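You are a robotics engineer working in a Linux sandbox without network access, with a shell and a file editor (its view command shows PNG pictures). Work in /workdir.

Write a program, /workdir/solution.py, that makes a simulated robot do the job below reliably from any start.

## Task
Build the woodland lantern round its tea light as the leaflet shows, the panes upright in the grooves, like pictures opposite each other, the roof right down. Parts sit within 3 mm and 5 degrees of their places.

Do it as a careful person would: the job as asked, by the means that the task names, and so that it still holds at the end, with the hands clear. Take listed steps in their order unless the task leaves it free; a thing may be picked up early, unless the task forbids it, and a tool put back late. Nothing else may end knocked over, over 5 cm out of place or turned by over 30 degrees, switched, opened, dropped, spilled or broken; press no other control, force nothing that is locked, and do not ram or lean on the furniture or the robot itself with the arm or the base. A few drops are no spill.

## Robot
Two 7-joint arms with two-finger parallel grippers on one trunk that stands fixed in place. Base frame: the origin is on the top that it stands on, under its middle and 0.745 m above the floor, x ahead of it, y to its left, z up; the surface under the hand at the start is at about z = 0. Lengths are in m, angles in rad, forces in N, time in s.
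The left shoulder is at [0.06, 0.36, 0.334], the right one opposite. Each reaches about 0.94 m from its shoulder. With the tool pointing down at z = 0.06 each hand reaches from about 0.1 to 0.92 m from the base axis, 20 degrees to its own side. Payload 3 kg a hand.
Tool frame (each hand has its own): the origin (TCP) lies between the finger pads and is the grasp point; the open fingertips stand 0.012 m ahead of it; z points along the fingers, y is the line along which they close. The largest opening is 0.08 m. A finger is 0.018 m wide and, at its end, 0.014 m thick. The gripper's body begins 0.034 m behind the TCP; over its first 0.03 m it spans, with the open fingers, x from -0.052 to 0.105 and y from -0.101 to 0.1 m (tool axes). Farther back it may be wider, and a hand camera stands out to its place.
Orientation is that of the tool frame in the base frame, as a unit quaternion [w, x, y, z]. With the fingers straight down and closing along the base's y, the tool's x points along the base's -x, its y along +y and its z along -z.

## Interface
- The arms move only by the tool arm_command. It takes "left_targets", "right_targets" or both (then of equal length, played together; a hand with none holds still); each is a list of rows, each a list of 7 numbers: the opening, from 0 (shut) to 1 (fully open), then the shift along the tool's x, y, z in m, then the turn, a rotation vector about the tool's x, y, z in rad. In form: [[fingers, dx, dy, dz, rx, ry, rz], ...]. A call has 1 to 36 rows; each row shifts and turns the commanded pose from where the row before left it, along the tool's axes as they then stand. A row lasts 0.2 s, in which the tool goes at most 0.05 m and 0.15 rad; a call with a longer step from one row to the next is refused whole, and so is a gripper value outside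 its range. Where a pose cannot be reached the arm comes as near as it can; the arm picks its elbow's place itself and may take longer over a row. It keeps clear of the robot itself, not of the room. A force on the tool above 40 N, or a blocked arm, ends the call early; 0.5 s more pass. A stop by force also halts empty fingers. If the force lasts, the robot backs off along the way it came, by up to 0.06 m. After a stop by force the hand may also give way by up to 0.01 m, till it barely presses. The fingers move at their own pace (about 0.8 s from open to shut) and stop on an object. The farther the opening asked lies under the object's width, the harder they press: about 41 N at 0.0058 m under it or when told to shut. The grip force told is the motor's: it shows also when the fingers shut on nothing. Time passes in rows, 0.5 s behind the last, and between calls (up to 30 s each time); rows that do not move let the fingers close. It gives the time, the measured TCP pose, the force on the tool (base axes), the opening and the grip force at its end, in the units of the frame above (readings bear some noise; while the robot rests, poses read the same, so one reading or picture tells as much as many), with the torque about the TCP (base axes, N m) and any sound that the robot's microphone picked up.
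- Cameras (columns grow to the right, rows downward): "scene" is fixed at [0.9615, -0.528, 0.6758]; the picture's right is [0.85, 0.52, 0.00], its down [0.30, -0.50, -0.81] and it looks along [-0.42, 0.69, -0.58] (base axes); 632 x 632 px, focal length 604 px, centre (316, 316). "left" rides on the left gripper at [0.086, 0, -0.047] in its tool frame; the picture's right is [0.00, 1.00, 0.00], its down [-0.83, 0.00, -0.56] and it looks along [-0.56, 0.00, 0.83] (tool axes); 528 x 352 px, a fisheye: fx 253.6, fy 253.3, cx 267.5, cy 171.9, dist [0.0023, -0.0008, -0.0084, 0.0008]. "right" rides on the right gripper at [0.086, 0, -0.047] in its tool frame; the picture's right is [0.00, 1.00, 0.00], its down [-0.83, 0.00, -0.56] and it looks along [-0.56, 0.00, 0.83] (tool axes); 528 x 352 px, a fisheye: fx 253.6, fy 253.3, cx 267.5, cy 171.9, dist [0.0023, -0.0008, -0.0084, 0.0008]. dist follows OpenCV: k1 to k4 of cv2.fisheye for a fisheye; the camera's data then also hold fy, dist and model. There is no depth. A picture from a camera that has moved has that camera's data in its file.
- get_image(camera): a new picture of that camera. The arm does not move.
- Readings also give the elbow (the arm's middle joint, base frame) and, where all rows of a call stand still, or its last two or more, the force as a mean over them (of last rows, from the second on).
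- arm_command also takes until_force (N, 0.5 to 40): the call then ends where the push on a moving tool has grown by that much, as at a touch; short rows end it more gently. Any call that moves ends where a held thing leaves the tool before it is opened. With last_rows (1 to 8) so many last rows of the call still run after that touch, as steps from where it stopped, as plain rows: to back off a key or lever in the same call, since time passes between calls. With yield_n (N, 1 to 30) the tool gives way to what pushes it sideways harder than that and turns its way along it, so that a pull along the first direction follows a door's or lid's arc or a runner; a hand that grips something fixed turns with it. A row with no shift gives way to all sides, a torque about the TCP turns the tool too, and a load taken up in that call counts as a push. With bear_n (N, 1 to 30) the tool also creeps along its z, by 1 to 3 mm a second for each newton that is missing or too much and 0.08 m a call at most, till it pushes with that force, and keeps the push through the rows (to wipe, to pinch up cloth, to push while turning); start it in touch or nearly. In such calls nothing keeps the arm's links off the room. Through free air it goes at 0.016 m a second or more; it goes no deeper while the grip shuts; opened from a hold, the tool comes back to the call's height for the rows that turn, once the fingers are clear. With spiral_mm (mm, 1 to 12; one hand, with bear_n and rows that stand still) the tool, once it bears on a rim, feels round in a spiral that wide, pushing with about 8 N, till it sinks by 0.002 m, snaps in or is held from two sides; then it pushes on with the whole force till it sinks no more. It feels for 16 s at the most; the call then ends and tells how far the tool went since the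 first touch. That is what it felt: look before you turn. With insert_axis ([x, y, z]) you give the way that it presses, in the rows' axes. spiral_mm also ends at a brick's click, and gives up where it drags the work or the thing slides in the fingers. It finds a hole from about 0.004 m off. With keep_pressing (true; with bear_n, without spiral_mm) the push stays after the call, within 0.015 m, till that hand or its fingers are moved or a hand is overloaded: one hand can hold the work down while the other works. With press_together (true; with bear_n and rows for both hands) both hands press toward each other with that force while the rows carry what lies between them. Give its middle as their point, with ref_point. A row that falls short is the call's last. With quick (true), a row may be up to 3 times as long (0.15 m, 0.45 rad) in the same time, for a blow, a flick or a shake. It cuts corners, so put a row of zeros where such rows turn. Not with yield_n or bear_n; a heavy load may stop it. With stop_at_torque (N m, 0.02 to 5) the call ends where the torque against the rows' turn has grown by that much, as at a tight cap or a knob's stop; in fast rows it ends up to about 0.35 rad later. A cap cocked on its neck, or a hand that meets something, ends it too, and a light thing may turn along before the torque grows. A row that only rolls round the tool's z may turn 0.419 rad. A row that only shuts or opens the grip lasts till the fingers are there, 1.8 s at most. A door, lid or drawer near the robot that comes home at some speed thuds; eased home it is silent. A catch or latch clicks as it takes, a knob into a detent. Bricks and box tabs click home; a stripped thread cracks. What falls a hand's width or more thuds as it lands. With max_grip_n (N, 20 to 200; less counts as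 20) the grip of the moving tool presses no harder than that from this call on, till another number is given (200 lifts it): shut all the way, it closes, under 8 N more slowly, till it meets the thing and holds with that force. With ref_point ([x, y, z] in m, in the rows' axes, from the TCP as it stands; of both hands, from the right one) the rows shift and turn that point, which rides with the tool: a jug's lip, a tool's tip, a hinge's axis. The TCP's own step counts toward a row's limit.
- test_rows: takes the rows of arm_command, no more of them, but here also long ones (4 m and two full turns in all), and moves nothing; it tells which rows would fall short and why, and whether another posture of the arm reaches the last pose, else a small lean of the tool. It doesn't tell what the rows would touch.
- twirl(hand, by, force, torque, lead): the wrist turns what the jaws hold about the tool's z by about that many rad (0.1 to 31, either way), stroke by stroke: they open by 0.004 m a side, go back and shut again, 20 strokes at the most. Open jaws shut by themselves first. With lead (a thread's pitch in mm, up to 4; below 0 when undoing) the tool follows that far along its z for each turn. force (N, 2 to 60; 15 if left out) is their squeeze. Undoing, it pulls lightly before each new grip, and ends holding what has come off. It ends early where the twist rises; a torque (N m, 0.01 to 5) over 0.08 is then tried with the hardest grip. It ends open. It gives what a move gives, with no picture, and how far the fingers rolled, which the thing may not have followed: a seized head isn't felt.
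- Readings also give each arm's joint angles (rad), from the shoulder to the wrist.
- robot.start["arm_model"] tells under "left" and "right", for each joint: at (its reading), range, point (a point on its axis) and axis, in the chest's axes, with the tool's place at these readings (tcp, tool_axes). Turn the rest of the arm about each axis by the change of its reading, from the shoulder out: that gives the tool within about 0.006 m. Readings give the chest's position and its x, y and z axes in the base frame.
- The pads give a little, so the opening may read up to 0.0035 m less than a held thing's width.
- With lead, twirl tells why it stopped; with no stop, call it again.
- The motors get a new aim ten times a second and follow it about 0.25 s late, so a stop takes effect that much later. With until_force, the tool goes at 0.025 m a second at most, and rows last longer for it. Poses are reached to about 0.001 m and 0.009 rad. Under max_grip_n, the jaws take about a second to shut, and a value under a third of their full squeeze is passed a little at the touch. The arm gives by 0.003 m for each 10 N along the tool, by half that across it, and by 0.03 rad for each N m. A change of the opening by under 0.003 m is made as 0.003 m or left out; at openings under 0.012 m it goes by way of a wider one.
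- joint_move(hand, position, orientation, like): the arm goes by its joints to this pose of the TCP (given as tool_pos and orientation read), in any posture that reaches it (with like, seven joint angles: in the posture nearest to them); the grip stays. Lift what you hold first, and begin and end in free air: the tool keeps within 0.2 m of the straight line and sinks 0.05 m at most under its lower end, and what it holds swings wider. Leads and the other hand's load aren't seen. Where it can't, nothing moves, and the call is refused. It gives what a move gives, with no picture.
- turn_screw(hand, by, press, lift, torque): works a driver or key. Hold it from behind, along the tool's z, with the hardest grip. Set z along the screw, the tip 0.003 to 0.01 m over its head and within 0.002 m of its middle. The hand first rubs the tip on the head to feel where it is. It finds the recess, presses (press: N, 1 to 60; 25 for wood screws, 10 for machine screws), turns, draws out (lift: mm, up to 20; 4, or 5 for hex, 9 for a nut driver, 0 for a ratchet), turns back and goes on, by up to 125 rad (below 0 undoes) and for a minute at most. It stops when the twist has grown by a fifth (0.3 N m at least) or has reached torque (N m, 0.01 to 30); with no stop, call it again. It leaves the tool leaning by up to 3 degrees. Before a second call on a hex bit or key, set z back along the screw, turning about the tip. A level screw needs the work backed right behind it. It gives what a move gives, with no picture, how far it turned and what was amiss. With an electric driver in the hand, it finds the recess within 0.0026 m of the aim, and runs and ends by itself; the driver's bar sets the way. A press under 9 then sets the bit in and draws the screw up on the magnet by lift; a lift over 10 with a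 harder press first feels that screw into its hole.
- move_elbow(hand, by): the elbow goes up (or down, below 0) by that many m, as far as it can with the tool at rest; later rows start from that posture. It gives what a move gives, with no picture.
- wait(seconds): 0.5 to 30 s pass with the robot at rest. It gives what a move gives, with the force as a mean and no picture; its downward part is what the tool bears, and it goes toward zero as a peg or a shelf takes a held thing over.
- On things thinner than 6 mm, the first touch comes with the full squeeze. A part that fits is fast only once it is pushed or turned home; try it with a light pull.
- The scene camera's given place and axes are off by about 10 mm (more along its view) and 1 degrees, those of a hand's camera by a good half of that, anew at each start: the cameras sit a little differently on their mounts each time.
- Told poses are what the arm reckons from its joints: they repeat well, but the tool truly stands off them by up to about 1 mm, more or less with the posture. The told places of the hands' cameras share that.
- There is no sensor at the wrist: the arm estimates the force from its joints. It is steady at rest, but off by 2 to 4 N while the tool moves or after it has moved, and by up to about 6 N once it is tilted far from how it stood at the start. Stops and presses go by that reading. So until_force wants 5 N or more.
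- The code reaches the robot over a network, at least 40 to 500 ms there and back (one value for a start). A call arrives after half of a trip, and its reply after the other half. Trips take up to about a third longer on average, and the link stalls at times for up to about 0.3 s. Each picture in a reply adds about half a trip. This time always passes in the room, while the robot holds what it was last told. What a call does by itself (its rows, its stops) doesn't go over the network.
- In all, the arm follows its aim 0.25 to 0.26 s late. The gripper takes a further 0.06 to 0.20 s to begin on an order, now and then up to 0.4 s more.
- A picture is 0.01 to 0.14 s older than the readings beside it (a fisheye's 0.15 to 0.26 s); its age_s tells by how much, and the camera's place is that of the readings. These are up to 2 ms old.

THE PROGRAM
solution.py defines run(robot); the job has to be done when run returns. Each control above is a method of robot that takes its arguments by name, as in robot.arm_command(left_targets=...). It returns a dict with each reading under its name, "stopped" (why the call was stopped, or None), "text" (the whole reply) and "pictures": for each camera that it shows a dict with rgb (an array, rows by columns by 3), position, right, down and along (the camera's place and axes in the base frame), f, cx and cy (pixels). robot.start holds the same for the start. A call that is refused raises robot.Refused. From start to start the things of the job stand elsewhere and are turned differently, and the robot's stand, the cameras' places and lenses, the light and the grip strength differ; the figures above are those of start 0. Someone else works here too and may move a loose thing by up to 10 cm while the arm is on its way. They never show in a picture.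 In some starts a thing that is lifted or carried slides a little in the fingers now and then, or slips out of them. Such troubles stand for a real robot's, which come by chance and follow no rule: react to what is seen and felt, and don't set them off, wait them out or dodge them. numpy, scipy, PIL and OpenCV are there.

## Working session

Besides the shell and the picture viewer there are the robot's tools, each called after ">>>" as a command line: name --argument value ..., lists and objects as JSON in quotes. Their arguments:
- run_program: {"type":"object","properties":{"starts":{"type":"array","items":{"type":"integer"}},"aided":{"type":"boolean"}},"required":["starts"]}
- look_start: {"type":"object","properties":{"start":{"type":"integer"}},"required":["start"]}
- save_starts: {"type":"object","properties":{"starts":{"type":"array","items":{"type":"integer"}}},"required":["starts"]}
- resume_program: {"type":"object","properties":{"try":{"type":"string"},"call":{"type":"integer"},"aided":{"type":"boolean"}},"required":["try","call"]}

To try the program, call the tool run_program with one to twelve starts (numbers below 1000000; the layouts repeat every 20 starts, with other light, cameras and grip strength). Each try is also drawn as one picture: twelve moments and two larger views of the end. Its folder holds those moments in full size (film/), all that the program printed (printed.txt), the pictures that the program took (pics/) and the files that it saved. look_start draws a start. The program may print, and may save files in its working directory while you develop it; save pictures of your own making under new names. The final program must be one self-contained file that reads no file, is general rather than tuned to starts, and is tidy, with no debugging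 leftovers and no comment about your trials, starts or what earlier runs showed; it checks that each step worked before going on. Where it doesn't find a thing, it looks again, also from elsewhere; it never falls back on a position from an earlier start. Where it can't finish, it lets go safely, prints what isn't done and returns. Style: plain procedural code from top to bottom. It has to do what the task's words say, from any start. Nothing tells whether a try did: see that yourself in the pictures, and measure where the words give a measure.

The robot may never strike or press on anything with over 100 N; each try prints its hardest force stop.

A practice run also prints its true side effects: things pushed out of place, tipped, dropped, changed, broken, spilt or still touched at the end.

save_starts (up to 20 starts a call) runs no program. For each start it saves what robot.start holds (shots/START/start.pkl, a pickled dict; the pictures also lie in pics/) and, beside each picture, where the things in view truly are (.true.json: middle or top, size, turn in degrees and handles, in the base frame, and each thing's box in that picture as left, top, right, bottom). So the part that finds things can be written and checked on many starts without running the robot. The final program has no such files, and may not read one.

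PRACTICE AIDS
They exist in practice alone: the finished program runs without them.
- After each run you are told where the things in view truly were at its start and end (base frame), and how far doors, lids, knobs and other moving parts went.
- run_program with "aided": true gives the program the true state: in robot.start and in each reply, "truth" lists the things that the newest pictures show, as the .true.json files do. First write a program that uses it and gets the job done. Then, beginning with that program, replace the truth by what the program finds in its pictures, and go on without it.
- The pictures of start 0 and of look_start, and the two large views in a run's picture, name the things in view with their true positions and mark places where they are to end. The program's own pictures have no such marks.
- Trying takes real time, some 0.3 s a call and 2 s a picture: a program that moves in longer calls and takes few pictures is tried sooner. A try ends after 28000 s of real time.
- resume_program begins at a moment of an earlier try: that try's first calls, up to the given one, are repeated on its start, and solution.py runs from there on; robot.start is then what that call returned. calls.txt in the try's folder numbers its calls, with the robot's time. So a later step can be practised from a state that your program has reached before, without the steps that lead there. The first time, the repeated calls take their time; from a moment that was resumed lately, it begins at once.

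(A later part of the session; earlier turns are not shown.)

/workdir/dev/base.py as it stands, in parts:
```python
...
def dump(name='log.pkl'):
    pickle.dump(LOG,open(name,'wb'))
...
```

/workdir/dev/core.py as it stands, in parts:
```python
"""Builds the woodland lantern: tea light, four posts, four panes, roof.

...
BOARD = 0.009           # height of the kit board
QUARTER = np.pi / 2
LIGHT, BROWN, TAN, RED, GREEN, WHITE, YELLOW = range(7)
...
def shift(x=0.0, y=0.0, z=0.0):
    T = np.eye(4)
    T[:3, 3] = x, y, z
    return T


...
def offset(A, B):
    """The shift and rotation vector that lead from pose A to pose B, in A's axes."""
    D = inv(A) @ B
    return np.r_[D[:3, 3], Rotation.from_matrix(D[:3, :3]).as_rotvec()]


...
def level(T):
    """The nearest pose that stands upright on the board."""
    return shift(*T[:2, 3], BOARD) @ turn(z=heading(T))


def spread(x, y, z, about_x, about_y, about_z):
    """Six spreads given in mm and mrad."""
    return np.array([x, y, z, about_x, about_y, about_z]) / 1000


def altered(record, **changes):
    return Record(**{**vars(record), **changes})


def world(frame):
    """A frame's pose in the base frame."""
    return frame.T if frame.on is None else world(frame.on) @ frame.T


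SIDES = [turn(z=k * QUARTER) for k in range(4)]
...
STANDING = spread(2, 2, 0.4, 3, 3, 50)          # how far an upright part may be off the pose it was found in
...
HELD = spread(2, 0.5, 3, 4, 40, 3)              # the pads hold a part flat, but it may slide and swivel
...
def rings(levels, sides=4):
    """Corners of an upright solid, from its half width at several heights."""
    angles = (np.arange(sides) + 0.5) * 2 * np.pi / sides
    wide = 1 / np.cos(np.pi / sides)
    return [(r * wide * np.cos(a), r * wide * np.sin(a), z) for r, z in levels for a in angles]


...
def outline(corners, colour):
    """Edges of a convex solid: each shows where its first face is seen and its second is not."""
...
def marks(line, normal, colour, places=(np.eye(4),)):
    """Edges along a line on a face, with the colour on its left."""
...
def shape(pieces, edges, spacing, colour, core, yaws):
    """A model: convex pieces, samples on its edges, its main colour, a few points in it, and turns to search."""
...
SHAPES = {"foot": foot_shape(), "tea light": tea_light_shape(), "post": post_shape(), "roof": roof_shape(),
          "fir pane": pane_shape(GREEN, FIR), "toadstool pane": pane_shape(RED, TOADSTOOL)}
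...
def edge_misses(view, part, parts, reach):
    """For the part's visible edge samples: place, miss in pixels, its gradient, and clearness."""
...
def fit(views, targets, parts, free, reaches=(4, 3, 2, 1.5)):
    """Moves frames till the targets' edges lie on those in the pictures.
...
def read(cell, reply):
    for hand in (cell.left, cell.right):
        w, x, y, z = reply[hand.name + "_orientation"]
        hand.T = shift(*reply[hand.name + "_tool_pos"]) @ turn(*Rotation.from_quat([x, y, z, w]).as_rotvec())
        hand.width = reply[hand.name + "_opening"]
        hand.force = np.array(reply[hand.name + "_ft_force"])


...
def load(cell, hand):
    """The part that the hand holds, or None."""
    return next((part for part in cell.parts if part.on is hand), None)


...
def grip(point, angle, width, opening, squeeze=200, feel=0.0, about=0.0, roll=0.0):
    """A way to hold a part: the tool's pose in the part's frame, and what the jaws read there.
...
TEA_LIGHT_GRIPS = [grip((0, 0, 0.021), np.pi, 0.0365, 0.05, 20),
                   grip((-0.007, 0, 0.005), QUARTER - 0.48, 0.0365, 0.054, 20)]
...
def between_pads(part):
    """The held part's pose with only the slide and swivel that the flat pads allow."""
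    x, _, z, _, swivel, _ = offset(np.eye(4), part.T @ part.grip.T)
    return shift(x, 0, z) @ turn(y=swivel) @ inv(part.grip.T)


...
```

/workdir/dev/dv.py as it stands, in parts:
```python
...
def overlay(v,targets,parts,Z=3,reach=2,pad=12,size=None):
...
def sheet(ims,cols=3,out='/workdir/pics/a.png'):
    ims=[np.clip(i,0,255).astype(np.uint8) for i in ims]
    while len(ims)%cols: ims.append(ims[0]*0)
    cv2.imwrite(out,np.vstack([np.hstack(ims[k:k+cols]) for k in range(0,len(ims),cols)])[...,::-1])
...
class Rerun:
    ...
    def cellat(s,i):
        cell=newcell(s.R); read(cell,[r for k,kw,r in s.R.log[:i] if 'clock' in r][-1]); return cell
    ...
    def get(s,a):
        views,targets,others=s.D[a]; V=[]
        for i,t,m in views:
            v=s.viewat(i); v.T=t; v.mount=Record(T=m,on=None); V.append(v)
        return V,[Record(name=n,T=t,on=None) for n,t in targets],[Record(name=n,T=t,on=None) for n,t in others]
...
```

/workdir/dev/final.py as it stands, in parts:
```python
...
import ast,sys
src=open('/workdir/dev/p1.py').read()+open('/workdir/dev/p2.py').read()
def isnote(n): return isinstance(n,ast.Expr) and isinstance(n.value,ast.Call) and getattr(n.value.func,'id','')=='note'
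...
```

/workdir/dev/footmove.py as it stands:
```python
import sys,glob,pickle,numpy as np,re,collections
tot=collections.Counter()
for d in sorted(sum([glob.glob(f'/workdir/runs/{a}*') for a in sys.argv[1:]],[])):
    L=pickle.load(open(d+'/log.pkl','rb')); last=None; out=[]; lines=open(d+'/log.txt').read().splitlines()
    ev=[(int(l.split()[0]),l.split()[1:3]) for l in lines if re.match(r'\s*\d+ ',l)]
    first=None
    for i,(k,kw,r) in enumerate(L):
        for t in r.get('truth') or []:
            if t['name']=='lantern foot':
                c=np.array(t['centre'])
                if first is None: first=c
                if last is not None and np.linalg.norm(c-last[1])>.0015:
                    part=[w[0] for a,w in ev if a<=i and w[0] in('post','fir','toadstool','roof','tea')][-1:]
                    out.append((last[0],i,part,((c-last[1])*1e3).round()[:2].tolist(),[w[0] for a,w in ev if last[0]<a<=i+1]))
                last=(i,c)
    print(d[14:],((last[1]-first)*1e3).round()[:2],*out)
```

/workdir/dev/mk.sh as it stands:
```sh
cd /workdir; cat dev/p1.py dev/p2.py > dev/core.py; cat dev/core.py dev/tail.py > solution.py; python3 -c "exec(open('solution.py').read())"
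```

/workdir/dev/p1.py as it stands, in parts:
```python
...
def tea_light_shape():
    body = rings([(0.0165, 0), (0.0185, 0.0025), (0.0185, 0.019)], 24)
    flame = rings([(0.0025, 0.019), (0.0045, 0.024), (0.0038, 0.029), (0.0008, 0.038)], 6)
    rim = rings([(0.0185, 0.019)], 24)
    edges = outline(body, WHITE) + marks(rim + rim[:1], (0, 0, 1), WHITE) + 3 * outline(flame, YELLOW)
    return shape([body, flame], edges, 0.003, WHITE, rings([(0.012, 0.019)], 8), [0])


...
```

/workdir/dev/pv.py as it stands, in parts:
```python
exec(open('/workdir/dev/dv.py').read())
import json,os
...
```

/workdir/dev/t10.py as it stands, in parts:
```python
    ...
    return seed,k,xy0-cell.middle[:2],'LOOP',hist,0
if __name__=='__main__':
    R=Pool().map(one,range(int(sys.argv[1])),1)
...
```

View /workdir/pics/a.png

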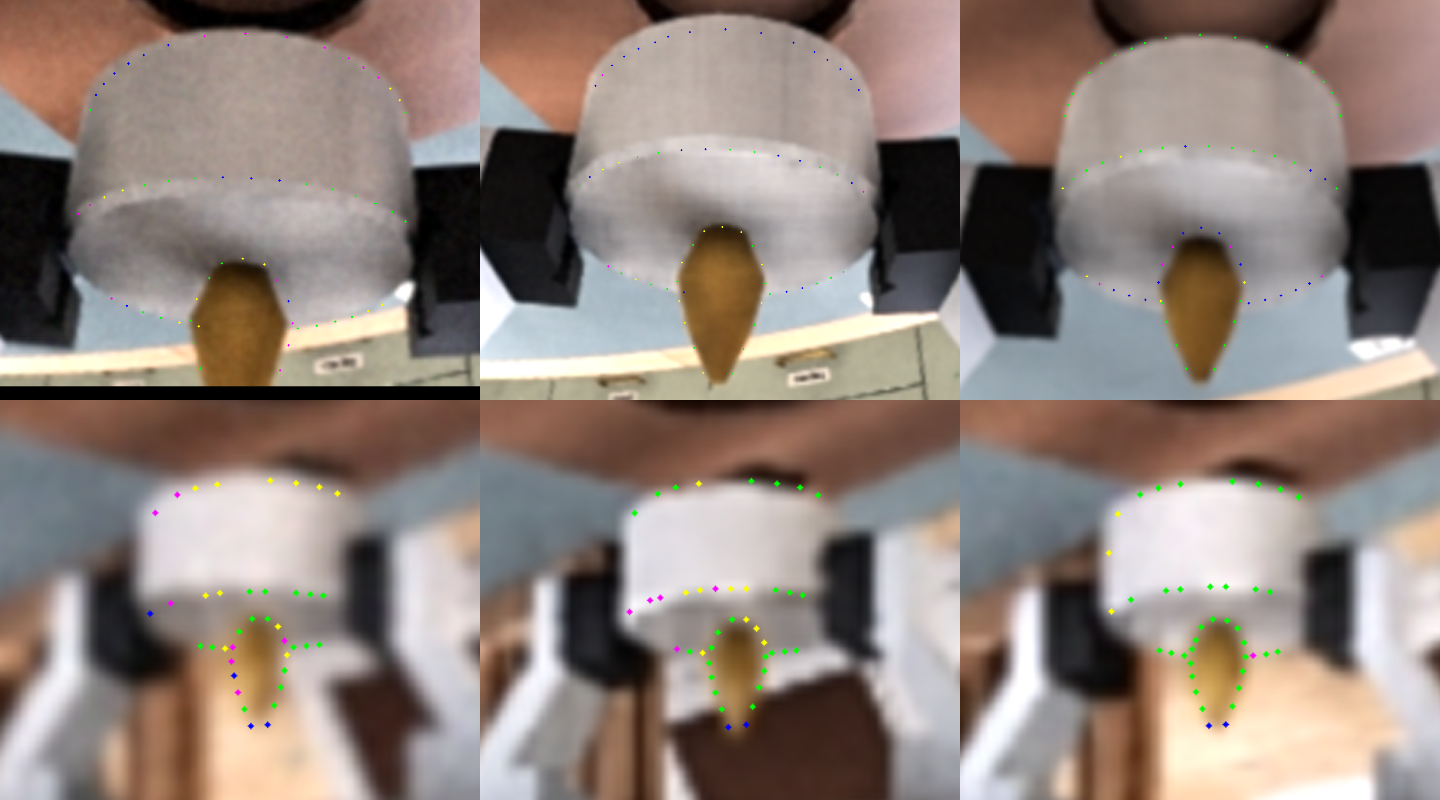

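```bash
cd /workdir && cat > dev/t13.py <<'E'
exec(open('/workdir/dev/dv.py').read())
import os,multiprocessing as mp
def dataset():
    D=[]
    for d in sorted(glob.glob('/workdir/runs/0[123]*'))[-45:]:
        try: L=open(d+'/log.txt').read().splitlines()
        except: continue
        k=[i for i,l in enumerate(L) if 'tea light left' in l]
        if not k: continue
        w=L[k[0]:k[0]+12]; g=[int(l.split()[0]) for l in w if ' gauge' in l and 'hand' in l][:1]; lk=[int(l.split()[0]) for l in w if ' look' in l][:1]
        if not g: continue
        X=Rerun(os.path.basename(d))
        for a in g+lk:
            V,T,O=X.get(a); p=[t for t in T if t.name=='tea light'][0]; c=X.cellat(a)
            tr=[t for t in V[0].truth or [] if 'tea' in t['name']]
            if a in g:
                hand=Record(T=c.left.T,on=None); p.T=inv(hand.T)@p.T; p.on=hand; p.grip=TEA_LIGHT_GRIPS[0]
            for v in V: v.maps=None
            D.append((os.path.basename(d),V,p,[t for t in T+O if t is not p and t.name=='foot'],tr))
    return D
D=dataset(); pickle.dump(D,open('/tmp/tea.pkl','wb')); print(len(D),D[0][4])
E
python3 dev/t13.py; nproc; cat > dev/t14.py <<'E'
exec(open('/workdir/dev/dv.py').read())
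import multiprocessing as mp
cv2.setNumThreads(1)
D=pickle.load(open('/tmp/tea.pkl','rb'))
def model(q):
    r0,R,h0,H,ct,a0,a1,z1,a2,z2,a3,Z=np.array(q)/1000
    body=rings([(r0,0),(R,h0),(R,H-ct),(R-ct,H)] if ct>0 else [(r0,0),(R,h0),(R,H)],24)
    flame=rings([(a0,H),(a1,z1),(a2,z2),(a3,Z)],6); rim=rings([(R,H-ct)],24)
    edges=outline(body,WHITE)+marks(rim+rim[:1],(0,0,1),WHITE)+3*outline(flame,YELLOW)
    return shape([body,flame],edges,0.003,WHITE,rings([(0.012,0.019)],8),[0])
def ev(q,detail=False):
    SHAPES['tea light']=model(q); S=[];P=[]
    for run,V,p0,O,tr in D:
        p=altered(p0)
        if p.on: p.T=inv(p.grip.T); fit(V,[p],O,[(p,p.T,HELD)],(5,4,3,2,1.5)); P.append(offset(inv(p.grip.T),p.T)[[0,2,4]]*1e3)
        else: fit(V,[p],O,[(p,level(p.T),STANDING)],(4,3,2,1.5))
        _,m,_,c=map(np.concatenate,zip(*[edge_misses(v,p,O,2) for v in V])); S.append(((c>.1)*np.exp(-.5*(m/.7)**2)).mean())
    return (np.mean(S),np.median(P,0),np.std(P,0)) if detail else np.mean(S)
if __name__=='__main__':
    q=np.array([16.5,18.5,2.5,19,0,2.5,4.5,24,3.8,29,0.8,38]); print(ev(q,True))
    with mp.Pool(min(8,mp.cpu_count())) as pool:
        for size in (0.6,0.4,0.25):
            for k in range(len(q)):
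                c=[q+np.eye(len(q))[k]*size*d*(2 if k in(7,9,11) else 1) for d in (-2,-1,0,1,2)]; c=[x for x in c if x[4]>=0 and x[0]<=x[1] and x[2]>0.2 and x[10]>.1]
                q=c[int(np.argmax(pool.map(ev,c)))]
            print(q,ev(q,True),flush=True)
E
OMP_NUM_THREADS=1 timeout 560 python3 dev/t14.py
```

```text
36 [{'name': 'electric tea light', 'centre': [0.49, 0.05, 0.076], 'size': [0.037, 0.037, 0.037], 'yaw': -56.0, 'tilt': 0, 'foot_top_z': [0.057, 0.094]}]
2
(np.float64(0.6054844702418306), array([-0.501,  0.169, -4.681]), array([ 0.966,  0.742, 20.947]))
[17.7 19.1  2.5 19.   0.   1.9  3.9 22.8  3.8 29.   0.8 38. ] (np.float64(0.7936784853624863), array([-0.018, -0.01 , -6.212]), array([0.753, 0.728, 5.15 ]))
[17.3 19.1  2.1 19.   0.   1.9  3.9 22.8  3.8 29.   0.8 37.2] (np.float64(0.8030519411917134), array([-0.275,  0.05 , -2.633]), array([0.793, 0.758, 4.072]))
[17.55 19.1   2.1  19.    0.    1.9   3.9  22.8   3.8  29.    1.05 36.7 ] (np.float64(0.810225449408839), array([-0.102,  0.038, -5.927]), array([0.777, 0.755, 4.652]))
```

```bash
cd /workdir && python3 - <<'E'
s=open('dev/p1.py').read()
s=s.replace("rings([(0.0165, 0), (0.0185, 0.0025), (0.0185, 0.019)], 24)","rings([(0.0175, 0), (0.019, 0.002), (0.019, 0.019)], 24)")
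s=s.replace("rings([(0.0025, 0.019), (0.0045, 0.024), (0.0038, 0.029), (0.0008, 0.038)], 6)","rings([(0.002, 0.019), (0.004, 0.023), (0.0038, 0.029), (0.001, 0.037)], 6)")
s=s.replace("rim = rings([(0.0185, 0.019)], 24)","rim = rings([(0.019, 0.019)], 24)")
open('dev/p1.py','w').write(s)
E
python3 - <<'E'
import sys; sys.argv=['x']; __name__='m'
exec(open('/workdir/dev/t14.py').read())
print(ev([17.5,19,2,19,0,2,4,23,3.8,29,1,37],True))
import collections,re
C=collections.Counter(); big=[]
for d in sorted(glob.glob('/workdir/runs/0[123]*')):
    try: L=pickle.load(open(d+'/log.pkl','rb'))
    except: continue
    seq=[]
    for i,(k,kw,r) in enumerate(L):
        T={t['name']:np.array(t['centre']) for t in r.get('truth') or []}
        if 'lantern roof' in T and 'lantern foot' in T and abs(T['lantern roof'][2]-.135)<.0015: seq.append((i,k[:3],r.get('left_opening'),((T['lantern roof']-T['lantern foot'])[:2]*1e3).round()))
    if seq:
        o=seq[-1][3]; C[tuple(sorted(abs(o).astype(int).tolist()))]+=1
        if abs(o).max()>=2: big.append((d[14:],[(i,w,x.tolist()) for i,k,w,x in seq if k=='arm'][:6]))
print(C)
for b in big[-6:]: print(b)
E
```

```text
(np.float64(0.8087488420656537), array([-0.077, -0.038, -7.017]), array([0.798, 0.762, 4.577]))
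Counter({(0, 0): 17, (0, 1): 17, (1, 1): 5, (1, 2): 1})
('031_start100', [(343, 0.0207, [1.0, -1.0]), (346, 0.0207, [2.0, -1.0]), (347, 0.0348, [1.0, -1.0]), (348, 0.0348, [1.0, -1.0]), (349, 0.0, [1.0, -1.0]), (350, 0.0, [1.0, -1.0])])
```

```bash
cd /workdir && python3 - <<'E'
import glob,collections,re
n=collections.Counter(); retry=collections.Counter(); lines=collections.Counter(); ex=[]
for d in sorted(glob.glob('/workdir/runs/0[123]*'))[-75:]:
    try: L=open(d+'/log.txt').read().splitlines()
    except: continue
    cur=None;k=0
    for l in L:
        m=re.match(r'\s*(\d+) (tea light|post|fir pane|toadstool pane|roof) (left|right)',l)
        if m: cur=m.group(2).split()[-1]; k=0
        if '  enter' in l:
            k+=1
            if k==1: n[cur]+=1
            else: retry[cur]+=1; ex.append((d[14:],cur,l.split()[0]))
        if '  line' in l: lines[cur]+=1
print(n,retry,lines,ex,sep='\n')
E
```

```text
Counter({'post': 164, 'pane': 151, 'light': 41, 'roof': 28})
Counter({'light': 11, 'pane': 4, 'post': 2})
Counter({'post': 336, 'pane': 239, 'light': 104, 'roof': 40})
[('017_start63', 'post', '87'), ('020_start68', 'light', '61'), ('020_start72', 'light', '61'), ('022_start81', 'light', '62'), ('022_start82', 'pane', '445'), ('022_start82', 'pane', '466'), ('022_start82', 'pane', '481'), ('023_start82', 'light', '68'), ('024_start90', 'light', '118'), ('024_start91', 'light', '58'), ('024_start92', 'pane', '281'), ('025_start86', 'light', '62'), ('025_start89', 'light', '61'), ('025_start89', 'light', '73'), ('025_start89', 'post', '110'), ('031_start100', 'light', '71'), ('031_start100', 'light', '86')]
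```

```bash
cd /workdir && sh dev/mk.sh && echo 'STEPS = STEPS[:1]' >> solution.py
```

```text
(no output)
```

>>> run_program --starts '[89,100,81,82,111,104,119,68]' --aided true

```text
start 89: the program ran to its end; ended at 148 s after 109 calls; force stops 0; side effects: none; picture: runs/034_start89/film.png
truly, at the start (base frame, m): electric tea light middle [0.717, 0.107, 0.028], turned 168.0 degrees; grooved post middle [0.46, 0.146, 0.059], turned 90.0 degrees; grooved post middle [0.46, 0.192, 0.059], turned 90.0 degrees; grooved post middle [0.46, 0.238, 0.059], turned 90.0 degrees; grooved post middle [0.46, 0.284, 0.059], turned 90.0 degrees; fir pane middle [0.465, -0.165, 0.05], turned 90.0 degrees; toadstool pane middle [0.465, -0.27, 0.05], turned 90.0 degrees; toadstool pane middle [0.56, -0.165, 0.05], turned 90.0 degrees; fir pane middle [0.56, -0.27, 0.05], turned 90.0 degrees; lantern roof middle [0.606, 0.261, 0.036], turned -59.0 degrees; lantern leaflet middle [0.292, -0.1, 0.133], turned 90.0 degrees; lantern foot middle [0.54, 0.0, 0.019], turned 90.0 degrees; lantern kit board middle [0.575, 0.0, 0.012], turned 90.0 degrees
truly, at the end (base frame, m): electric tea light middle [0.543, -0.002, 0.041], turned 168.0 degrees; grooved post middle [0.46, 0.146, 0.059], turned 90.0 degrees; grooved post middle [0.46, 0.192, 0.059], turned 90.0 degrees; grooved post middle [0.46, 0.238, 0.059], turned 90.0 degrees; grooved post middle [0.46, 0.284, 0.059], turned 90.0 degrees; fir pane middle [0.465, -0.165, 0.05], turned 90.0 degrees; toadstool pane middle [0.465, -0.27, 0.05], turned 90.0 degrees; toadstool pane middle [0.56, -0.165, 0.05], turned 90.0 degrees; fir pane middle [0.56, -0.27, 0.05], turned 90.0 degrees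; lantern roof middle [0.606, 0.261, 0.036], turned -59.0 degrees; lantern leaflet middle [0.292, -0.1, 0.133], turned 90.0 degrees; lantern foot middle [0.542, -0.003, 0.019], turned 90.0 degrees; lantern kit board middle [0.575, 0.0, 0.012], turned 90.0 degrees
108   gauge [0.76 0.92 0.99 1. ] seat [-0.2 0.6 -0.4 -4.2 1.8 -0.3]
The lantern is built.
 calls 110 cpu 37

start 100: the program ran to its end; ended at 126 s after 73 calls; force stops 0; side effects: none; picture: runs/034_start100/film.png
truly, at the start (base frame, m): electric tea light middle [0.667, 0.159, 0.028], turned 166.0 degrees; grooved post middle [0.41, 0.196, 0.059], turned 90.0 degrees; grooved post middle [0.41, 0.242, 0.059], turned 90.0 degrees; grooved post middle [0.41, 0.288, 0.059], turned 90.0 degrees; grooved post middle [0.41, 0.334, 0.059], turned 90.0 degrees; fir pane middle [0.415, -0.115, 0.05], turned 90.0 degrees; toadstool pane middle [0.415, -0.22, 0.05], turned 90.0 degrees; toadstool pane middle [0.51, -0.115, 0.05], turned 90.0 degrees; fir pane middle [0.51, -0.22, 0.05], turned 90.0 degrees; lantern roof middle [0.555, 0.374, 0.036], turned 161.0 degrees; lantern foot middle [0.49, 0.05, 0.019], turned 90.0 degrees; lantern kit board middle [0.525, 0.05, 0.012], turned 90.0 degrees; lantern leaflet middle [0.231, 0.014, 0.133], turned 87.0 degrees
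truly, at the end (base frame, m): electric tea light middle [0.491, 0.05, 0.041], turned 163.0 degrees; grooved post middle [0.41, 0.196, 0.059], turned 90.0 degrees; grooved post middle [0.41, 0.242, 0.059], turned 90.0 degrees; grooved post middle [0.41, 0.288, 0.059], turned 90.0 degrees; grooved post middle [0.41, 0.334, 0.059], turned 90.0 degrees; fir pane middle [0.415, -0.115, 0.05], turned 90.0 degrees; toadstool pane middle [0.415, -0.22, 0.05], turned 90.0 degrees; toadstool pane middle [0.51, -0.115, 0.05], turned 90.0 degrees; fir pane middle [0.51, -0.22, 0.05], turned 90.0 degrees; lantern roof middle [0.555, 0.374, 0.036], turned 161.0 degrees; lantern foot middle [0.491, 0.051, 0.019], turned 90.0 degrees; lantern kit board middle [0.525, 0.05, 0.012], turned 90.0 degrees; lantern leaflet middle [0.231, 0.014, 0.133], turned 87.0 degrees
 72   gauge [0.85 0.83 1. 0.92] seat [-0.4 -0. -0.2 0.5 -4. 0.8]
The lantern is built.
 calls 74 cpu 31

start 81: the program ran to its end; ended at 134 s after 61 calls; force stops 0; side effects: none; picture: runs/034_start81/film.png
truly, at the start (base frame, m): electric tea light middle [0.61, 0.152, 0.028], turned -55.0 degrees; grooved post middle [0.41, 0.196, 0.059], turned 90.0 degrees; grooved post middle [0.41, 0.242, 0.059], turned 90.0 degrees; grooved post middle [0.41, 0.288, 0.059], turned 90.0 degrees; grooved post middle [0.41, 0.334, 0.059], turned 90.0 degrees; fir pane middle [0.415, -0.115, 0.05], turned 90.0 degrees; toadstool pane middle [0.415, -0.22, 0.05], turned 90.0 degrees; toadstool pane middle [0.51, -0.115, 0.05], turned 90.0 degrees; fir pane middle [0.51, -0.22, 0.05], turned 90.0 degrees; lantern roof middle [0.569, 0.382, 0.036], turned 71.0 degrees; lantern foot middle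 [0.49, 0.05, 0.019], turned 90.0 degrees; lantern kit board middle [0.525, 0.05, 0.012], turned 90.0 degrees; lantern leaflet middle [0.238, 0.039, 0.133], turned 85.0 degrees
truly, at the end (base frame, m): electric tea light middle [0.491, 0.05, 0.041], turned -56.0 degrees; grooved post middle [0.41, 0.196, 0.059], turned 90.0 degrees; grooved post middle [0.41, 0.242, 0.059], turned 90.0 degrees; grooved post middle [0.41, 0.288, 0.059], turned 90.0 degrees; grooved post middle [0.41, 0.334, 0.059], turned 90.0 degrees; fir pane middle [0.415, -0.115, 0.05], turned 90.0 degrees; toadstool pane middle [0.415, -0.22, 0.05], turned 90.0 degrees; toadstool pane middle [0.51, -0.115, 0.05], turned 90.0 degrees; fir pane middle [0.51, -0.22, 0.05], turned 90.0 degrees; lantern roof middle [0.569, 0.382, 0.036], turned 71.0 degrees; lantern foot middle [0.49, 0.05, 0.019], turned 90.0 degrees; lantern kit board middle [0.525, 0.05, 0.012], turned 90.0 degrees; lantern leaflet middle [0.238, 0.039, 0.133], turned 85.0 degrees
 60   gauge [0.83 0.96 0.99 0.92] seat [-0.1 0.2 -0.2 -2.6 -2.6 -1.1]
The lantern is built.
 calls 62 cpu 27

start 82: the program ran to its end; ended at 119 s after 61 calls; force stops 0; side effects: none; picture: runs/034_start82/film.png
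truly, at the start (base frame, m): electric tea light middle [0.696, 0.191, 0.028], turned -111.0 degrees; grooved post middle [0.46, 0.196, 0.059], turned 90.0 degrees; grooved post middle [0.46, 0.242, 0.059], turned 90.0 degrees; grooved post middle [0.46, 0.288, 0.059], turned 90.0 degrees; grooved post middle [0.46, 0.334, 0.059], turned 90.0 degrees; fir pane middle [0.465, -0.115, 0.05], turned 90.0 degrees; toadstool pane middle [0.465, -0.22, 0.05], turned 90.0 degrees; toadstool pane middle [0.56, -0.115, 0.05], turned 90.0 degrees; fir pane middle [0.56, -0.22, 0.05], turned 90.0 degrees; lantern roof middle [0.631, 0.346, 0.036], turned 98.0 degrees; lantern leaflet middle [0.294, 0.081, 0.133], turned 88.0 degrees; lantern foot middle [0.54, 0.05, 0.019], turned 90.0 degrees; lantern kit board middle [0.575, 0.05, 0.012], turned 90.0 degrees
truly, at the end (base frame, m): electric tea light middle [0.541, 0.05, 0.041], turned -111.0 degrees; grooved post middle [0.46, 0.196, 0.059], turned 90.0 degrees; grooved post middle [0.46, 0.242, 0.059], turned 90.0 degrees; grooved post middle [0.46, 0.288, 0.059], turned 90.0 degrees; grooved post middle [0.46, 0.334, 0.059], turned 90.0 degrees; fir pane middle [0.465, -0.115, 0.05], turned 90.0 degrees; toadstool pane middle [0.465, -0.22, 0.05], turned 90.0 degrees; toadstool pane middle [0.56, -0.115, 0.05], turned 90.0 degrees; fir pane middle [0.56, -0.22, 0.05], turned 90.0 degrees; lantern roof middle [0.631, 0.346, 0.036], turned 98.0 degrees; lantern leaflet middle [0.294, 0.081, 0.133], turned 88.0 degrees; lantern foot middle [0.54, 0.05, 0.019], turned 90.0 degrees; lantern kit board middle [0.575, 0.05, 0.012], turned 90.0 degrees
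 60   gauge [0.85 0.86 1. 0.84] seat [0.1 0.4 -0.2 -3.6 -0.4 -0.6]
The lantern is built.
 calls 62 cpu 34

start 111: the program ran to its end; ended at 132 s after 63 calls; force stops 0; side effects: none; picture: runs/034_start111/film.png
truly, at the start (base frame, m): electric tea light middle [0.62, 0.121, 0.028], turned 134.0 degrees; grooved post middle [0.46, 0.146, 0.059], turned 90.0 degrees; grooved post middle [0.46, 0.192, 0.059], turned 90.0 degrees; grooved post middle [0.46, 0.238, 0.059], turned 90.0 degrees; grooved post middle [0.46, 0.284, 0.059], turned 90.0 degrees; fir pane middle [0.465, -0.165, 0.05], turned 90.0 degrees; toadstool pane middle [0.465, -0.27, 0.05], turned 90.0 degrees; toadstool pane middle [0.56, -0.165, 0.05], turned 90.0 degrees; fir pane middle [0.56, -0.27, 0.05], turned 90.0 degrees; lantern roof middle [0.596, 0.268, 0.036], turned 131.0 degrees; lantern leaflet middle [0.28, -0.007, 0.133], turned 86.0 degrees; lantern foot middle [0.54, 0.0, 0.019], turned 90.0 degrees; lantern kit board middle [0.575, 0.0, 0.012], turned 90.0 degrees
truly, at the end (base frame, m): electric tea light middle [0.54, -0.001, 0.041], turned 134.0 degrees; grooved post middle [0.46, 0.146, 0.059], turned 90.0 degrees; grooved post middle [0.46, 0.192, 0.059], turned 90.0 degrees; grooved post middle [0.46, 0.238, 0.059], turned 90.0 degrees; grooved post middle [0.46, 0.284, 0.059], turned 90.0 degrees; fir pane middle [0.465, -0.165, 0.05], turned 90.0 degrees; toadstool pane middle [0.465, -0.27, 0.05], turned 90.0 degrees; toadstool pane middle [0.56, -0.165, 0.05], turned 90.0 degrees; fir pane middle [0.56, -0.27, 0.05], turned 90.0 degrees; lantern roof middle [0.596, 0.268, 0.036], turned 131.0 degrees; lantern foot middle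 [0.54, -0.002, 0.019], turned 90.0 degrees; lantern leaflet middle [0.28, -0.007, 0.133], turned 86.0 degrees; lantern kit board middle [0.575, 0.0, 0.012], turned 90.0 degrees
 62   gauge [0.81 0.89 0.99 0.93] seat [-0.2 0.5 -0.3 -3.1 0.1 -0.4]
The lantern is built.
 calls 64 cpu 32

start 104: the program ran to its end; ended at 128 s after 72 calls; force stops 0; side effects: none; picture: runs/034_start104/film.png
truly, at the start (base frame, m): electric tea light middle [0.665, 0.186, 0.028], turned -130.0 degrees; grooved post middle [0.41, 0.146, 0.059], turned 90.0 degrees; grooved post middle [0.41, 0.192, 0.059], turned 90.0 degrees; grooved post middle [0.41, 0.238, 0.059], turned 90.0 degrees; grooved post middle [0.41, 0.284, 0.059], turned 90.0 degrees; fir pane middle [0.415, -0.165, 0.05], turned 90.0 degrees; toadstool pane middle [0.415, -0.27, 0.05], turned 90.0 degrees; toadstool pane middle [0.51, -0.165, 0.05], turned 90.0 degrees; fir pane middle [0.51, -0.27, 0.05], turned 90.0 degrees; lantern roof middle [0.557, 0.344, 0.036], turned -151.0 degrees; lantern foot middle [0.49, 0.0, 0.019], turned 90.0 degrees; lantern kit board middle [0.525, 0.0, 0.012], turned 90.0 degrees; lantern leaflet middle [0.241, 0.041, 0.133], turned 89.0 degrees
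truly, at the end (base frame, m): electric tea light middle [0.492, 0.0, 0.041], turned -129.0 degrees; grooved post middle [0.41, 0.146, 0.059], turned 90.0 degrees; grooved post middle [0.41, 0.192, 0.059], turned 90.0 degrees; grooved post middle [0.41, 0.238, 0.059], turned 90.0 degrees; grooved post middle [0.41, 0.284, 0.059], turned 90.0 degrees; fir pane middle [0.415, -0.165, 0.05], turned 90.0 degrees; toadstool pane middle [0.415, -0.27, 0.05], turned 90.0 degrees; toadstool pane middle [0.51, -0.165, 0.05], turned 90.0 degrees; fir pane middle [0.51, -0.27, 0.05], turned 90.0 degrees; lantern roof middle [0.557, 0.344, 0.036], turned -151.0 degrees; lantern leaflet middle [0.241, 0.041, 0.133], turned 89.0 degrees; lantern foot middle [0.491, 0.0, 0.019], turned 90.0 degrees; lantern kit board middle [0.525, 0.0, 0.012], turned 90.0 degrees
 71   gauge [0.88 0.91 0.99 0.99] seat [-0.1 0.1 -0.5 -0.5 0.6 -1.6]
The lantern is built.
 calls 73 cpu 29

start 119: the program ran to its end; ended at 114 s after 60 calls; force stops 0; side effects: none; picture: runs/034_start119/film.png
truly, at the start (base frame, m): electric tea light middle [0.661, 0.185, 0.028], turned 146.0 degrees; grooved post middle [0.46, 0.146, 0.059], turned 90.0 degrees; grooved post middle [0.46, 0.192, 0.059], turned 90.0 degrees; grooved post middle [0.46, 0.238, 0.059], turned 90.0 degrees; grooved post middle [0.46, 0.284, 0.059], turned 90.0 degrees; fir pane middle [0.465, -0.165, 0.05], turned 90.0 degrees; toadstool pane middle [0.465, -0.27, 0.05], turned 90.0 degrees; toadstool pane middle [0.56, -0.165, 0.05], turned 90.0 degrees; fir pane middle [0.56, -0.27, 0.05], turned 90.0 degrees; lantern roof middle [0.569, 0.325, 0.036], turned -89.0 degrees; lantern foot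 middle [0.54, 0.0, 0.019], turned 90.0 degrees; lantern leaflet middle [0.298, -0.02, 0.133], turned 89.0 degrees; lantern kit board middle [0.575, 0.0, 0.012], turned 90.0 degrees
truly, at the end (base frame, m): electric tea light middle [0.54, 0.0, 0.041], turned 148.0 degrees; grooved post middle [0.46, 0.146, 0.059], turned 90.0 degrees; grooved post middle [0.46, 0.192, 0.059], turned 90.0 degrees; grooved post middle [0.46, 0.238, 0.059], turned 90.0 degrees; grooved post middle [0.46, 0.284, 0.059], turned 90.0 degrees; fir pane middle [0.465, -0.165, 0.05], turned 90.0 degrees; toadstool pane middle [0.465, -0.27, 0.05], turned 90.0 degrees; toadstool pane middle [0.56, -0.165, 0.05], turned 90.0 degrees; fir pane middle [0.56, -0.27, 0.05], turned 90.0 degrees; lantern roof middle [0.569, 0.325, 0.036], turned -89.0 degrees; lantern leaflet middle [0.298, -0.02, 0.133], turned 89.0 degrees; lantern foot middle [0.54, 0.0, 0.019], turned 90.0 degrees; lantern kit board middle [0.575, 0.0, 0.012], turned 90.0 degrees
 59   gauge [0.75 0.9 0.98 1. ] seat [-0.2 -0.3 -0.4 3.5 2.7 -0.6]
The lantern is built.
 calls 61 cpu 26

start 68: the program ran to its end; ended at 136 s after 66 calls; force stops 0; side effects: none; picture: runs/034_start68/film.png
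truly, at the start (base frame, m): electric tea light middle [0.714, 0.175, 0.028], turned -58.0 degrees; grooved post middle [0.46, 0.146, 0.059], turned 90.0 degrees; grooved post middle [0.46, 0.192, 0.059], turned 90.0 degrees; grooved post middle [0.46, 0.238, 0.059], turned 90.0 degrees; grooved post middle [0.46, 0.284, 0.059], turned 90.0 degrees; fir pane middle [0.465, -0.165, 0.05], turned 90.0 degrees; toadstool pane middle [0.465, -0.27, 0.05], turned 90.0 degrees; toadstool pane middle [0.56, -0.165, 0.05], turned 90.0 degrees; fir pane middle [0.56, -0.27, 0.05], turned 90.0 degrees; lantern roof middle [0.602, 0.308, 0.036], turned -142.0 degrees; lantern foot middle [0.54, 0.0, 0.019], turned 90.0 degrees; lantern kit board middle [0.575, 0.0, 0.012], turned 90.0 degrees
truly, at the end (base frame, m): electric tea light middle [0.541, 0.0, 0.041], turned -58.0 degrees; grooved post middle [0.46, 0.146, 0.059], turned 90.0 degrees; grooved post middle [0.46, 0.192, 0.059], turned 90.0 degrees; grooved post middle [0.46, 0.238, 0.059], turned 90.0 degrees; grooved post middle [0.46, 0.284, 0.059], turned 90.0 degrees; fir pane middle [0.465, -0.165, 0.05], turned 90.0 degrees; toadstool pane middle [0.465, -0.27, 0.05], turned 90.0 degrees; toadstool pane middle [0.56, -0.165, 0.05], turned 90.0 degrees; fir pane middle [0.56, -0.27, 0.05], turned 90.0 degrees; lantern roof middle [0.602, 0.308, 0.036], turned -142.0 degrees; lantern leaflet middle [0.284, -0.025, 0.133], turned 86.0 degrees; lantern foot middle [0.54, 0.0, 0.019], turned 90.0 degrees; lantern kit board middle [0.575, 0.0, 0.012], turned 90.0 degrees
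 65   gauge [0.91 0.87 0.99 0.93] seat [-0. 0. -0.2 1.2 0. 0.2]
The lantern is built.
 calls 67 cpu 33
```

```bash
cd /workdir && cp dev/final_v1.py solution.py; python3 dev/footmove.py 034 | cut -c1-200; for d in runs/034_*; do echo -n "$(basename $d): "; grep -E " line| enter|TROUBLE|lower|press" $d/log.txt | sed -E 's/^ *[0-9]+ +//; s/(\.[0-9])[0-9]+/\1/g; s/lower ([0-9.]+) (T|F)[a-z]+ \[[^ ]+ +[^ ]+ +([^ ]+) *\].*/L\1\2(\3)/' | tr '\n' ' ' | cut -c1-260; echo; done
```

```text
034_start100 [1. 1.]
034_start104 [1. 0.]
034_start111 [ 0. -2.] (52, 53, ['tea'], [-1.0, -2.0], ['lower'])
034_start119 [0. 0.]
034_start68 [0. 0.]
034_start81 [0. 0.]
034_start82 [0. 0.]
034_start89 [ 2. -3.] (97, 98, ['tea'], [-2.0, -4.0], ['lower'])
034_start100: line [0.9 -3.7] line [0.4 -3.4] L10.4T(1.5) enter 0.9 2.6 line [0.4 -3.7] L10.6F(2.1) enter 0.2 6.1 L2.7F(4.6) L29.0T(1.1) press True 0.0 

034_start104: line [0.5 -4.4] L11.3T(0.2) enter 0.2 1.8 line [0.8 -4.5] line [0.2 -4.3] L11.2F(-1.3) enter 0.3 7.0 L1.9F(2.5) L29.0T(-0.1) press True -0.9 

034_start111: line [0.8 -3.5] line [0.2 -3.7] L10.6F(0.9) enter 0.2 6.9 L2.0F(3.9) L29.0T(1.7) press True -1.0 

034_start119: line [0.5 -4.5] L11.5F(2.4) enter 0.4 7.3 L1.5F(3.6) L29.0T(0.6) press True -0.7 

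034_start68: line [0.9 -2.9] line [0.9 -4.2] line [0. -4.3] L11.3F(0.1) enter 0.5 7.5 L1.4F(2.4) L29.0T(1.5) press True -0.5 

034_start81: line [0.5 -3.8] L10.7F(-0.2) enter 0.3 6.9 L2.0F(3.4) L29.0T(0.6) press True -0.9 

034_start82: line [0.7 -3.9] L10.8F(0.8) enter 0.5 6.3 L2.5F(3.5) L29.0T(2.4) press True -1.1 

034_start89: line [1.3 -3.4] line [0.8 -3.6] line [1.3 -4. ] line [1.1 -4.8] line [0.8 -4. ] L11.0T(1.8) enter 1.6 1.7 line [0.4 -4.9] L11.9T(-0.8) enter 0.3 2.7 line [0.7 -4.2] L11.1T(0.9) enter 0.5 2.0 line [0.4 -4. ] L11.0T(1.3) enter 0.4 2.7 line [0.7 -4.4] L11.3F(0.6)
```

```bash
cd /workdir && cat > dev/t15.py <<'E'
exec(open('/workdir/dev/dv.py').read())
import os,re
D=[]
for d in sorted(glob.glob('/workdir/runs/03[134]*')+glob.glob('/workdir/runs/02[345]*')):
    L=open(d+'/log.txt').read().splitlines(); k=[i for i,l in enumerate(L) if 'tea light left' in l]
    if not k: continue
    X=Rerun(os.path.basename(d)); last=None
    for l in L[k[0]+1:]:
        if 'post left' in l or 'TROUBLE' in l: break
        if '  line' in l: last=int(l.split()[0])
        if '  enter' in l:
            V,T,O=X.get(last); c=X.cellat(last); foot,p=T[:2]; hand=Record(T=c.left.T,on=None); p.T=inv(hand.T)@p.T; p.on=hand; p.grip=TEA_LIGHT_GRIPS[0]
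            for v in V: v.maps=None
            D.append((os.path.basename(d),last,V,foot,p,float(l.split()[-1])))
pickle.dump(D,open('/tmp/tea2.pkl','wb')); print(len(D))
E
python3 dev/t15.py; cat > dev/t16.py <<'E'
exec(open('/workdir/dev/dv.py').read())
D=pickle.load(open('/tmp/tea2.pkl','rb'))
def footm(R,z=0.02,rep=1):
    block = rings([(0.058, 0), (0.058, 0.0185), (0.0565, 0.020)])
    socket = rings([(0.0086, 0.0195)])[::-1]
    sockets = marks(socket + socket[:1], (0, 0, 1), LIGHT, [T @ shift(0.04, 0.04) for T in SIDES])
    rec=rings([(R,z)],24)[::-1] if R else []
    return shape([block], outline(block, BROWN) + sockets+(rep*marks(rec+rec[:1],(0,0,1),LIGHT) if R else []), 0.004,BROWN, rings([(0.028, 0.02)], 8), np.arange(18) * QUARTER / 18)
def regauge(item):
    run,a,V,foot,p,depth=item; V=[altered(v) for v in V]; foot=altered(foot); p=altered(p); parts=[foot,p]
    free=[(foot,level(foot.T),spread(3,3,.7,2,2,20)),(V[1],V[1].told,spread(1.5,1.5,1.5,3,3,3))]
    fit(V,[foot],parts,free,(5,4,3)); fit(V,[p],parts,[(p,between_pads(p),HELD)],(5,4,3,2)); fit(V,parts,parts,free+[(p,between_pads(p),HELD)],(2,1.5,1.5))
    return V,foot,p,(inv(shift(*foot.T[:3,3]))@world(p))[:3,3]*1e3
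if __name__=='__main__':
    ok=np.array([d[-1]>3.5 for d in D]); print(ok.sum(),(~ok).sum())
    for R,rep in ((0,1),(.0195,2),(.02,2),(.0205,2),(.021,2)):
        SHAPES['foot']=footm(R,rep=rep); G=[regauge(d) for d in D]; E=np.array([g[3] for g in G])
        M=[]
        for V,foot,p,_ in G:
            P,m,g,c=edge_misses(V[0],foot,[foot,p],4); near=(norm(P[:,:2]-foot.T[:2,3],axis=1)<.025)&(c>.1); M+=list(m[near])
        print(R,'ok',E[ok].mean(0),E[ok].std(0),'stop',E[~ok].mean(0),E[~ok].std(0),'rim miss',len(M),np.round(np.percentile(M,[25,50,75]),2) if M else '')
    SHAPES['foot']=footm(.0205); ims=[]
    for d in [d for d in D if d[-1]<3.5][-3:]+[d for d in D if d[-1]>3.5][-3:]:
        V,foot,p,e=regauge(d); im=overlay(V[0],[foot,p],[foot,p],Z=4); ims.append(np.clip(im[680:1060,780:1320]*1.0,0,255))
    sheet(ims,3)
E
python3 dev/t16.py
```

```text
41
29 12
0 ok [-0.084  0.068 23.969] [0.776 0.571 0.521] stop [ 0.885 -0.076 23.85 ] [0.593 0.418 0.632] rim miss 0 
0.0195 ok [ 0.043  0.052 24.149] [0.879 0.584 0.618] stop [ 0.948 -0.047 23.933] [0.76  0.413 0.615] rim miss 712 [-3.2  -2.58 -1.94]
0.02 ok [ 0.102  0.015 24.233] [0.82  0.55  0.673] stop [ 0.991 -0.05  23.942] [0.795 0.411 0.633] rim miss 852 [-2.14 -1.49 -0.73]
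0.0205 ok [ 0.063  0.082 24.084] [0.693 0.575 0.516] stop [ 1.064 -0.043 23.92 ] [0.507 0.429 0.618] rim miss 916 [-1.07 -0.5  -0.14]
0.021 ok [ 0.02   0.125 23.973] [0.743 0.567 0.509] stop [ 0.987 -0.012 23.829] [0.447 0.422 0.646] rim miss 948 [-0.09  0.16  0.65]
```

View /workdir/pics/a.png

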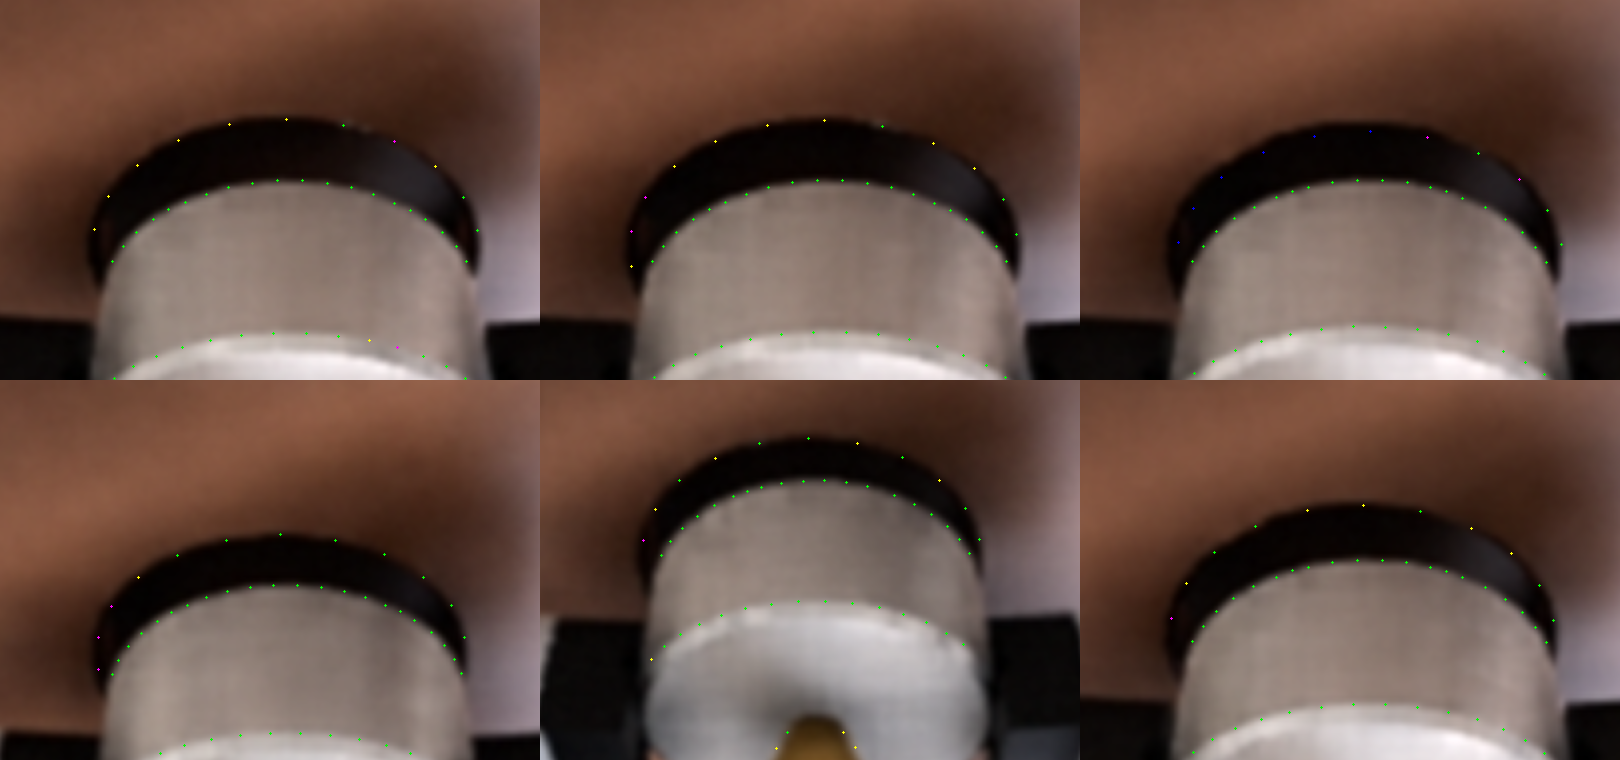

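```bash
cd /workdir && python3 - <<'E'
__name__='m'
exec(open('/workdir/dev/t16.py').read())
rows=[]
for d in D:
    SHAPES['foot']=footm(0); e0=regauge(d)[3]; SHAPES['foot']=footm(.0209,rep=3); V,foot,p,e=regauge(d)
    X=Rerun(d[0]); a=X.cellat(d[1]).left.T; b=X.cellat(d[1]+2).left.T
    rows.append((e[0],d[0][1:3]+'_'+d[0][9:],e0[:2].round(1).tolist(),e[:2].round(1).tolist(),((b-a)[:2,3]*1e3).round(1).tolist(),'STOP' if d[-1]<3.5 else '',round((foot.T[2,3]-BOARD)*1e3,1)))
for r in sorted(rows): print(*r[1:])
E
```

```text
24_92 [-1.2, 1.2] [-1.2, 1.3] [-0.3, -0.2]  1.0
23_83 [-1.0, 0.7] [-1.0, 0.7] [-0.1, -0.8]  0.9
23_82 [-1.7, 0.6] [-1.0, 0.7] [-0.1, 0.2]  1.2
23_81 [-0.8, 0.7] [-0.8, 0.8] [-0.3, 0.1]  1.0
23_80 [-0.8, 0.9] [-0.8, 0.9] [0.2, -0.3]  0.4
31_104 [-0.8, -0.1] [-0.7, -0.1] [-0.3, -0.2]  0.9
25_88 [-0.5, -0.7] [-0.4, -0.5] [0.6, -0.5]  1.0
23_84 [-0.4, -0.8] [-0.4, -0.7] [0.0, -0.8]  0.9
25_89 [-1.3, 0.6] [-0.4, 0.7] [-0.1, 0.1]  1.1
24_85 [-0.0, 0.0] [-0.1, 0.1] [-0.2, 0.3]  1.7
25_86 [-0.0, -0.5] [-0.0, -0.4] [-0.4, 0.2]  1.0
34_68 [0.0, -0.1] [-0.0, 0.0] [-0.2, -0.6]  0.6
31_100 [-0.5, 0.5] [0.1, 0.7] [-0.6, -0.1]  0.9
34_82 [0.1, 0.7] [0.1, 0.8] [0.3, -0.2]  0.5
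34_100 [-0.3, 0.3] [0.2, 0.5] [-0.1, -0.3]  1.0
34_119 [0.1, -0.6] [0.2, -0.5] [-0.1, 0.2]  0.6
23_78 [0.3, -0.5] [0.2, -0.3] [-0.2, 0.1]  1.1
34_111 [0.3, 0.0] [0.3, 0.1] [-0.2, 0.0]  1.1
24_88 [0.3, 0.3] [0.3, 0.4] [0.2, -0.1]  1.4
34_89 [-0.5, 0.5] [0.3, 0.7] [1.0, 0.0]  0.5
34_81 [0.3, 0.4] [0.4, 0.6] [-0.6, -0.6]  1.1
34_104 [-0.2, -0.1] [0.4, 0.0] [0.4, -0.1]  0.6
25_91 [0.5, -0.3] [0.5, -0.2] [0.4, 0.4]  0.6
34_89 [0.5, 0.7] [0.5, 0.7] [0.4, 0.3] STOP -0.4
34_89 [0.5, 0.2] [0.5, 0.2] [0.2, 1.3] STOP 0.3
34_89 [-0.3, 0.2] [0.6, 0.3] [0.3, -0.1] STOP 0.5
34_100 [0.3, 0.3] [0.7, 0.5] [0.1, 0.1] STOP 1.1
24_87 [0.8, 0.0] [0.8, 0.1] [-0.2, 0.2]  0.6
31_100 [0.2, 0.6] [0.9, 0.6] [0.0, 0.3]  1.5
34_89 [0.9, 0.1] [0.9, 0.2] [-0.2, 0.3] STOP 0.5
25_87 [1.0, -0.8] [1.0, -0.7] [-0.2, -0.3]  0.1
25_86 [1.0, -0.3] [1.1, -0.2] [0.2, 0.2] STOP 0.7
24_91 [1.1, -0.9] [1.1, -0.8] [0.5, -0.9] STOP 1.0
23_82 [1.6, -0.0] [1.2, 0.1] [0.7, 0.2] STOP 1.0
33_111 [0.6, -0.2] [1.2, -0.0] [-0.7, 0.1]  1.0
24_91 [1.3, -0.7] [1.3, -0.6] [-0.1, -0.2]  0.9
34_104 [0.5, -0.2] [1.4, -0.1] [0.5, 0.6] STOP 1.0
25_89 [1.6, -0.7] [1.6, -0.6] [0.9, 0.0] STOP 1.0
25_89 [1.6, -0.2] [1.6, -0.1] [0.3, 0.2] STOP 0.4
31_100 [1.3, 0.1] [1.8, 0.3] [0.7, -0.4] STOP 1.4
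33_118 [1.8, -0.9] [1.8, -0.7] [-0.4, -0.4]  0.7
```

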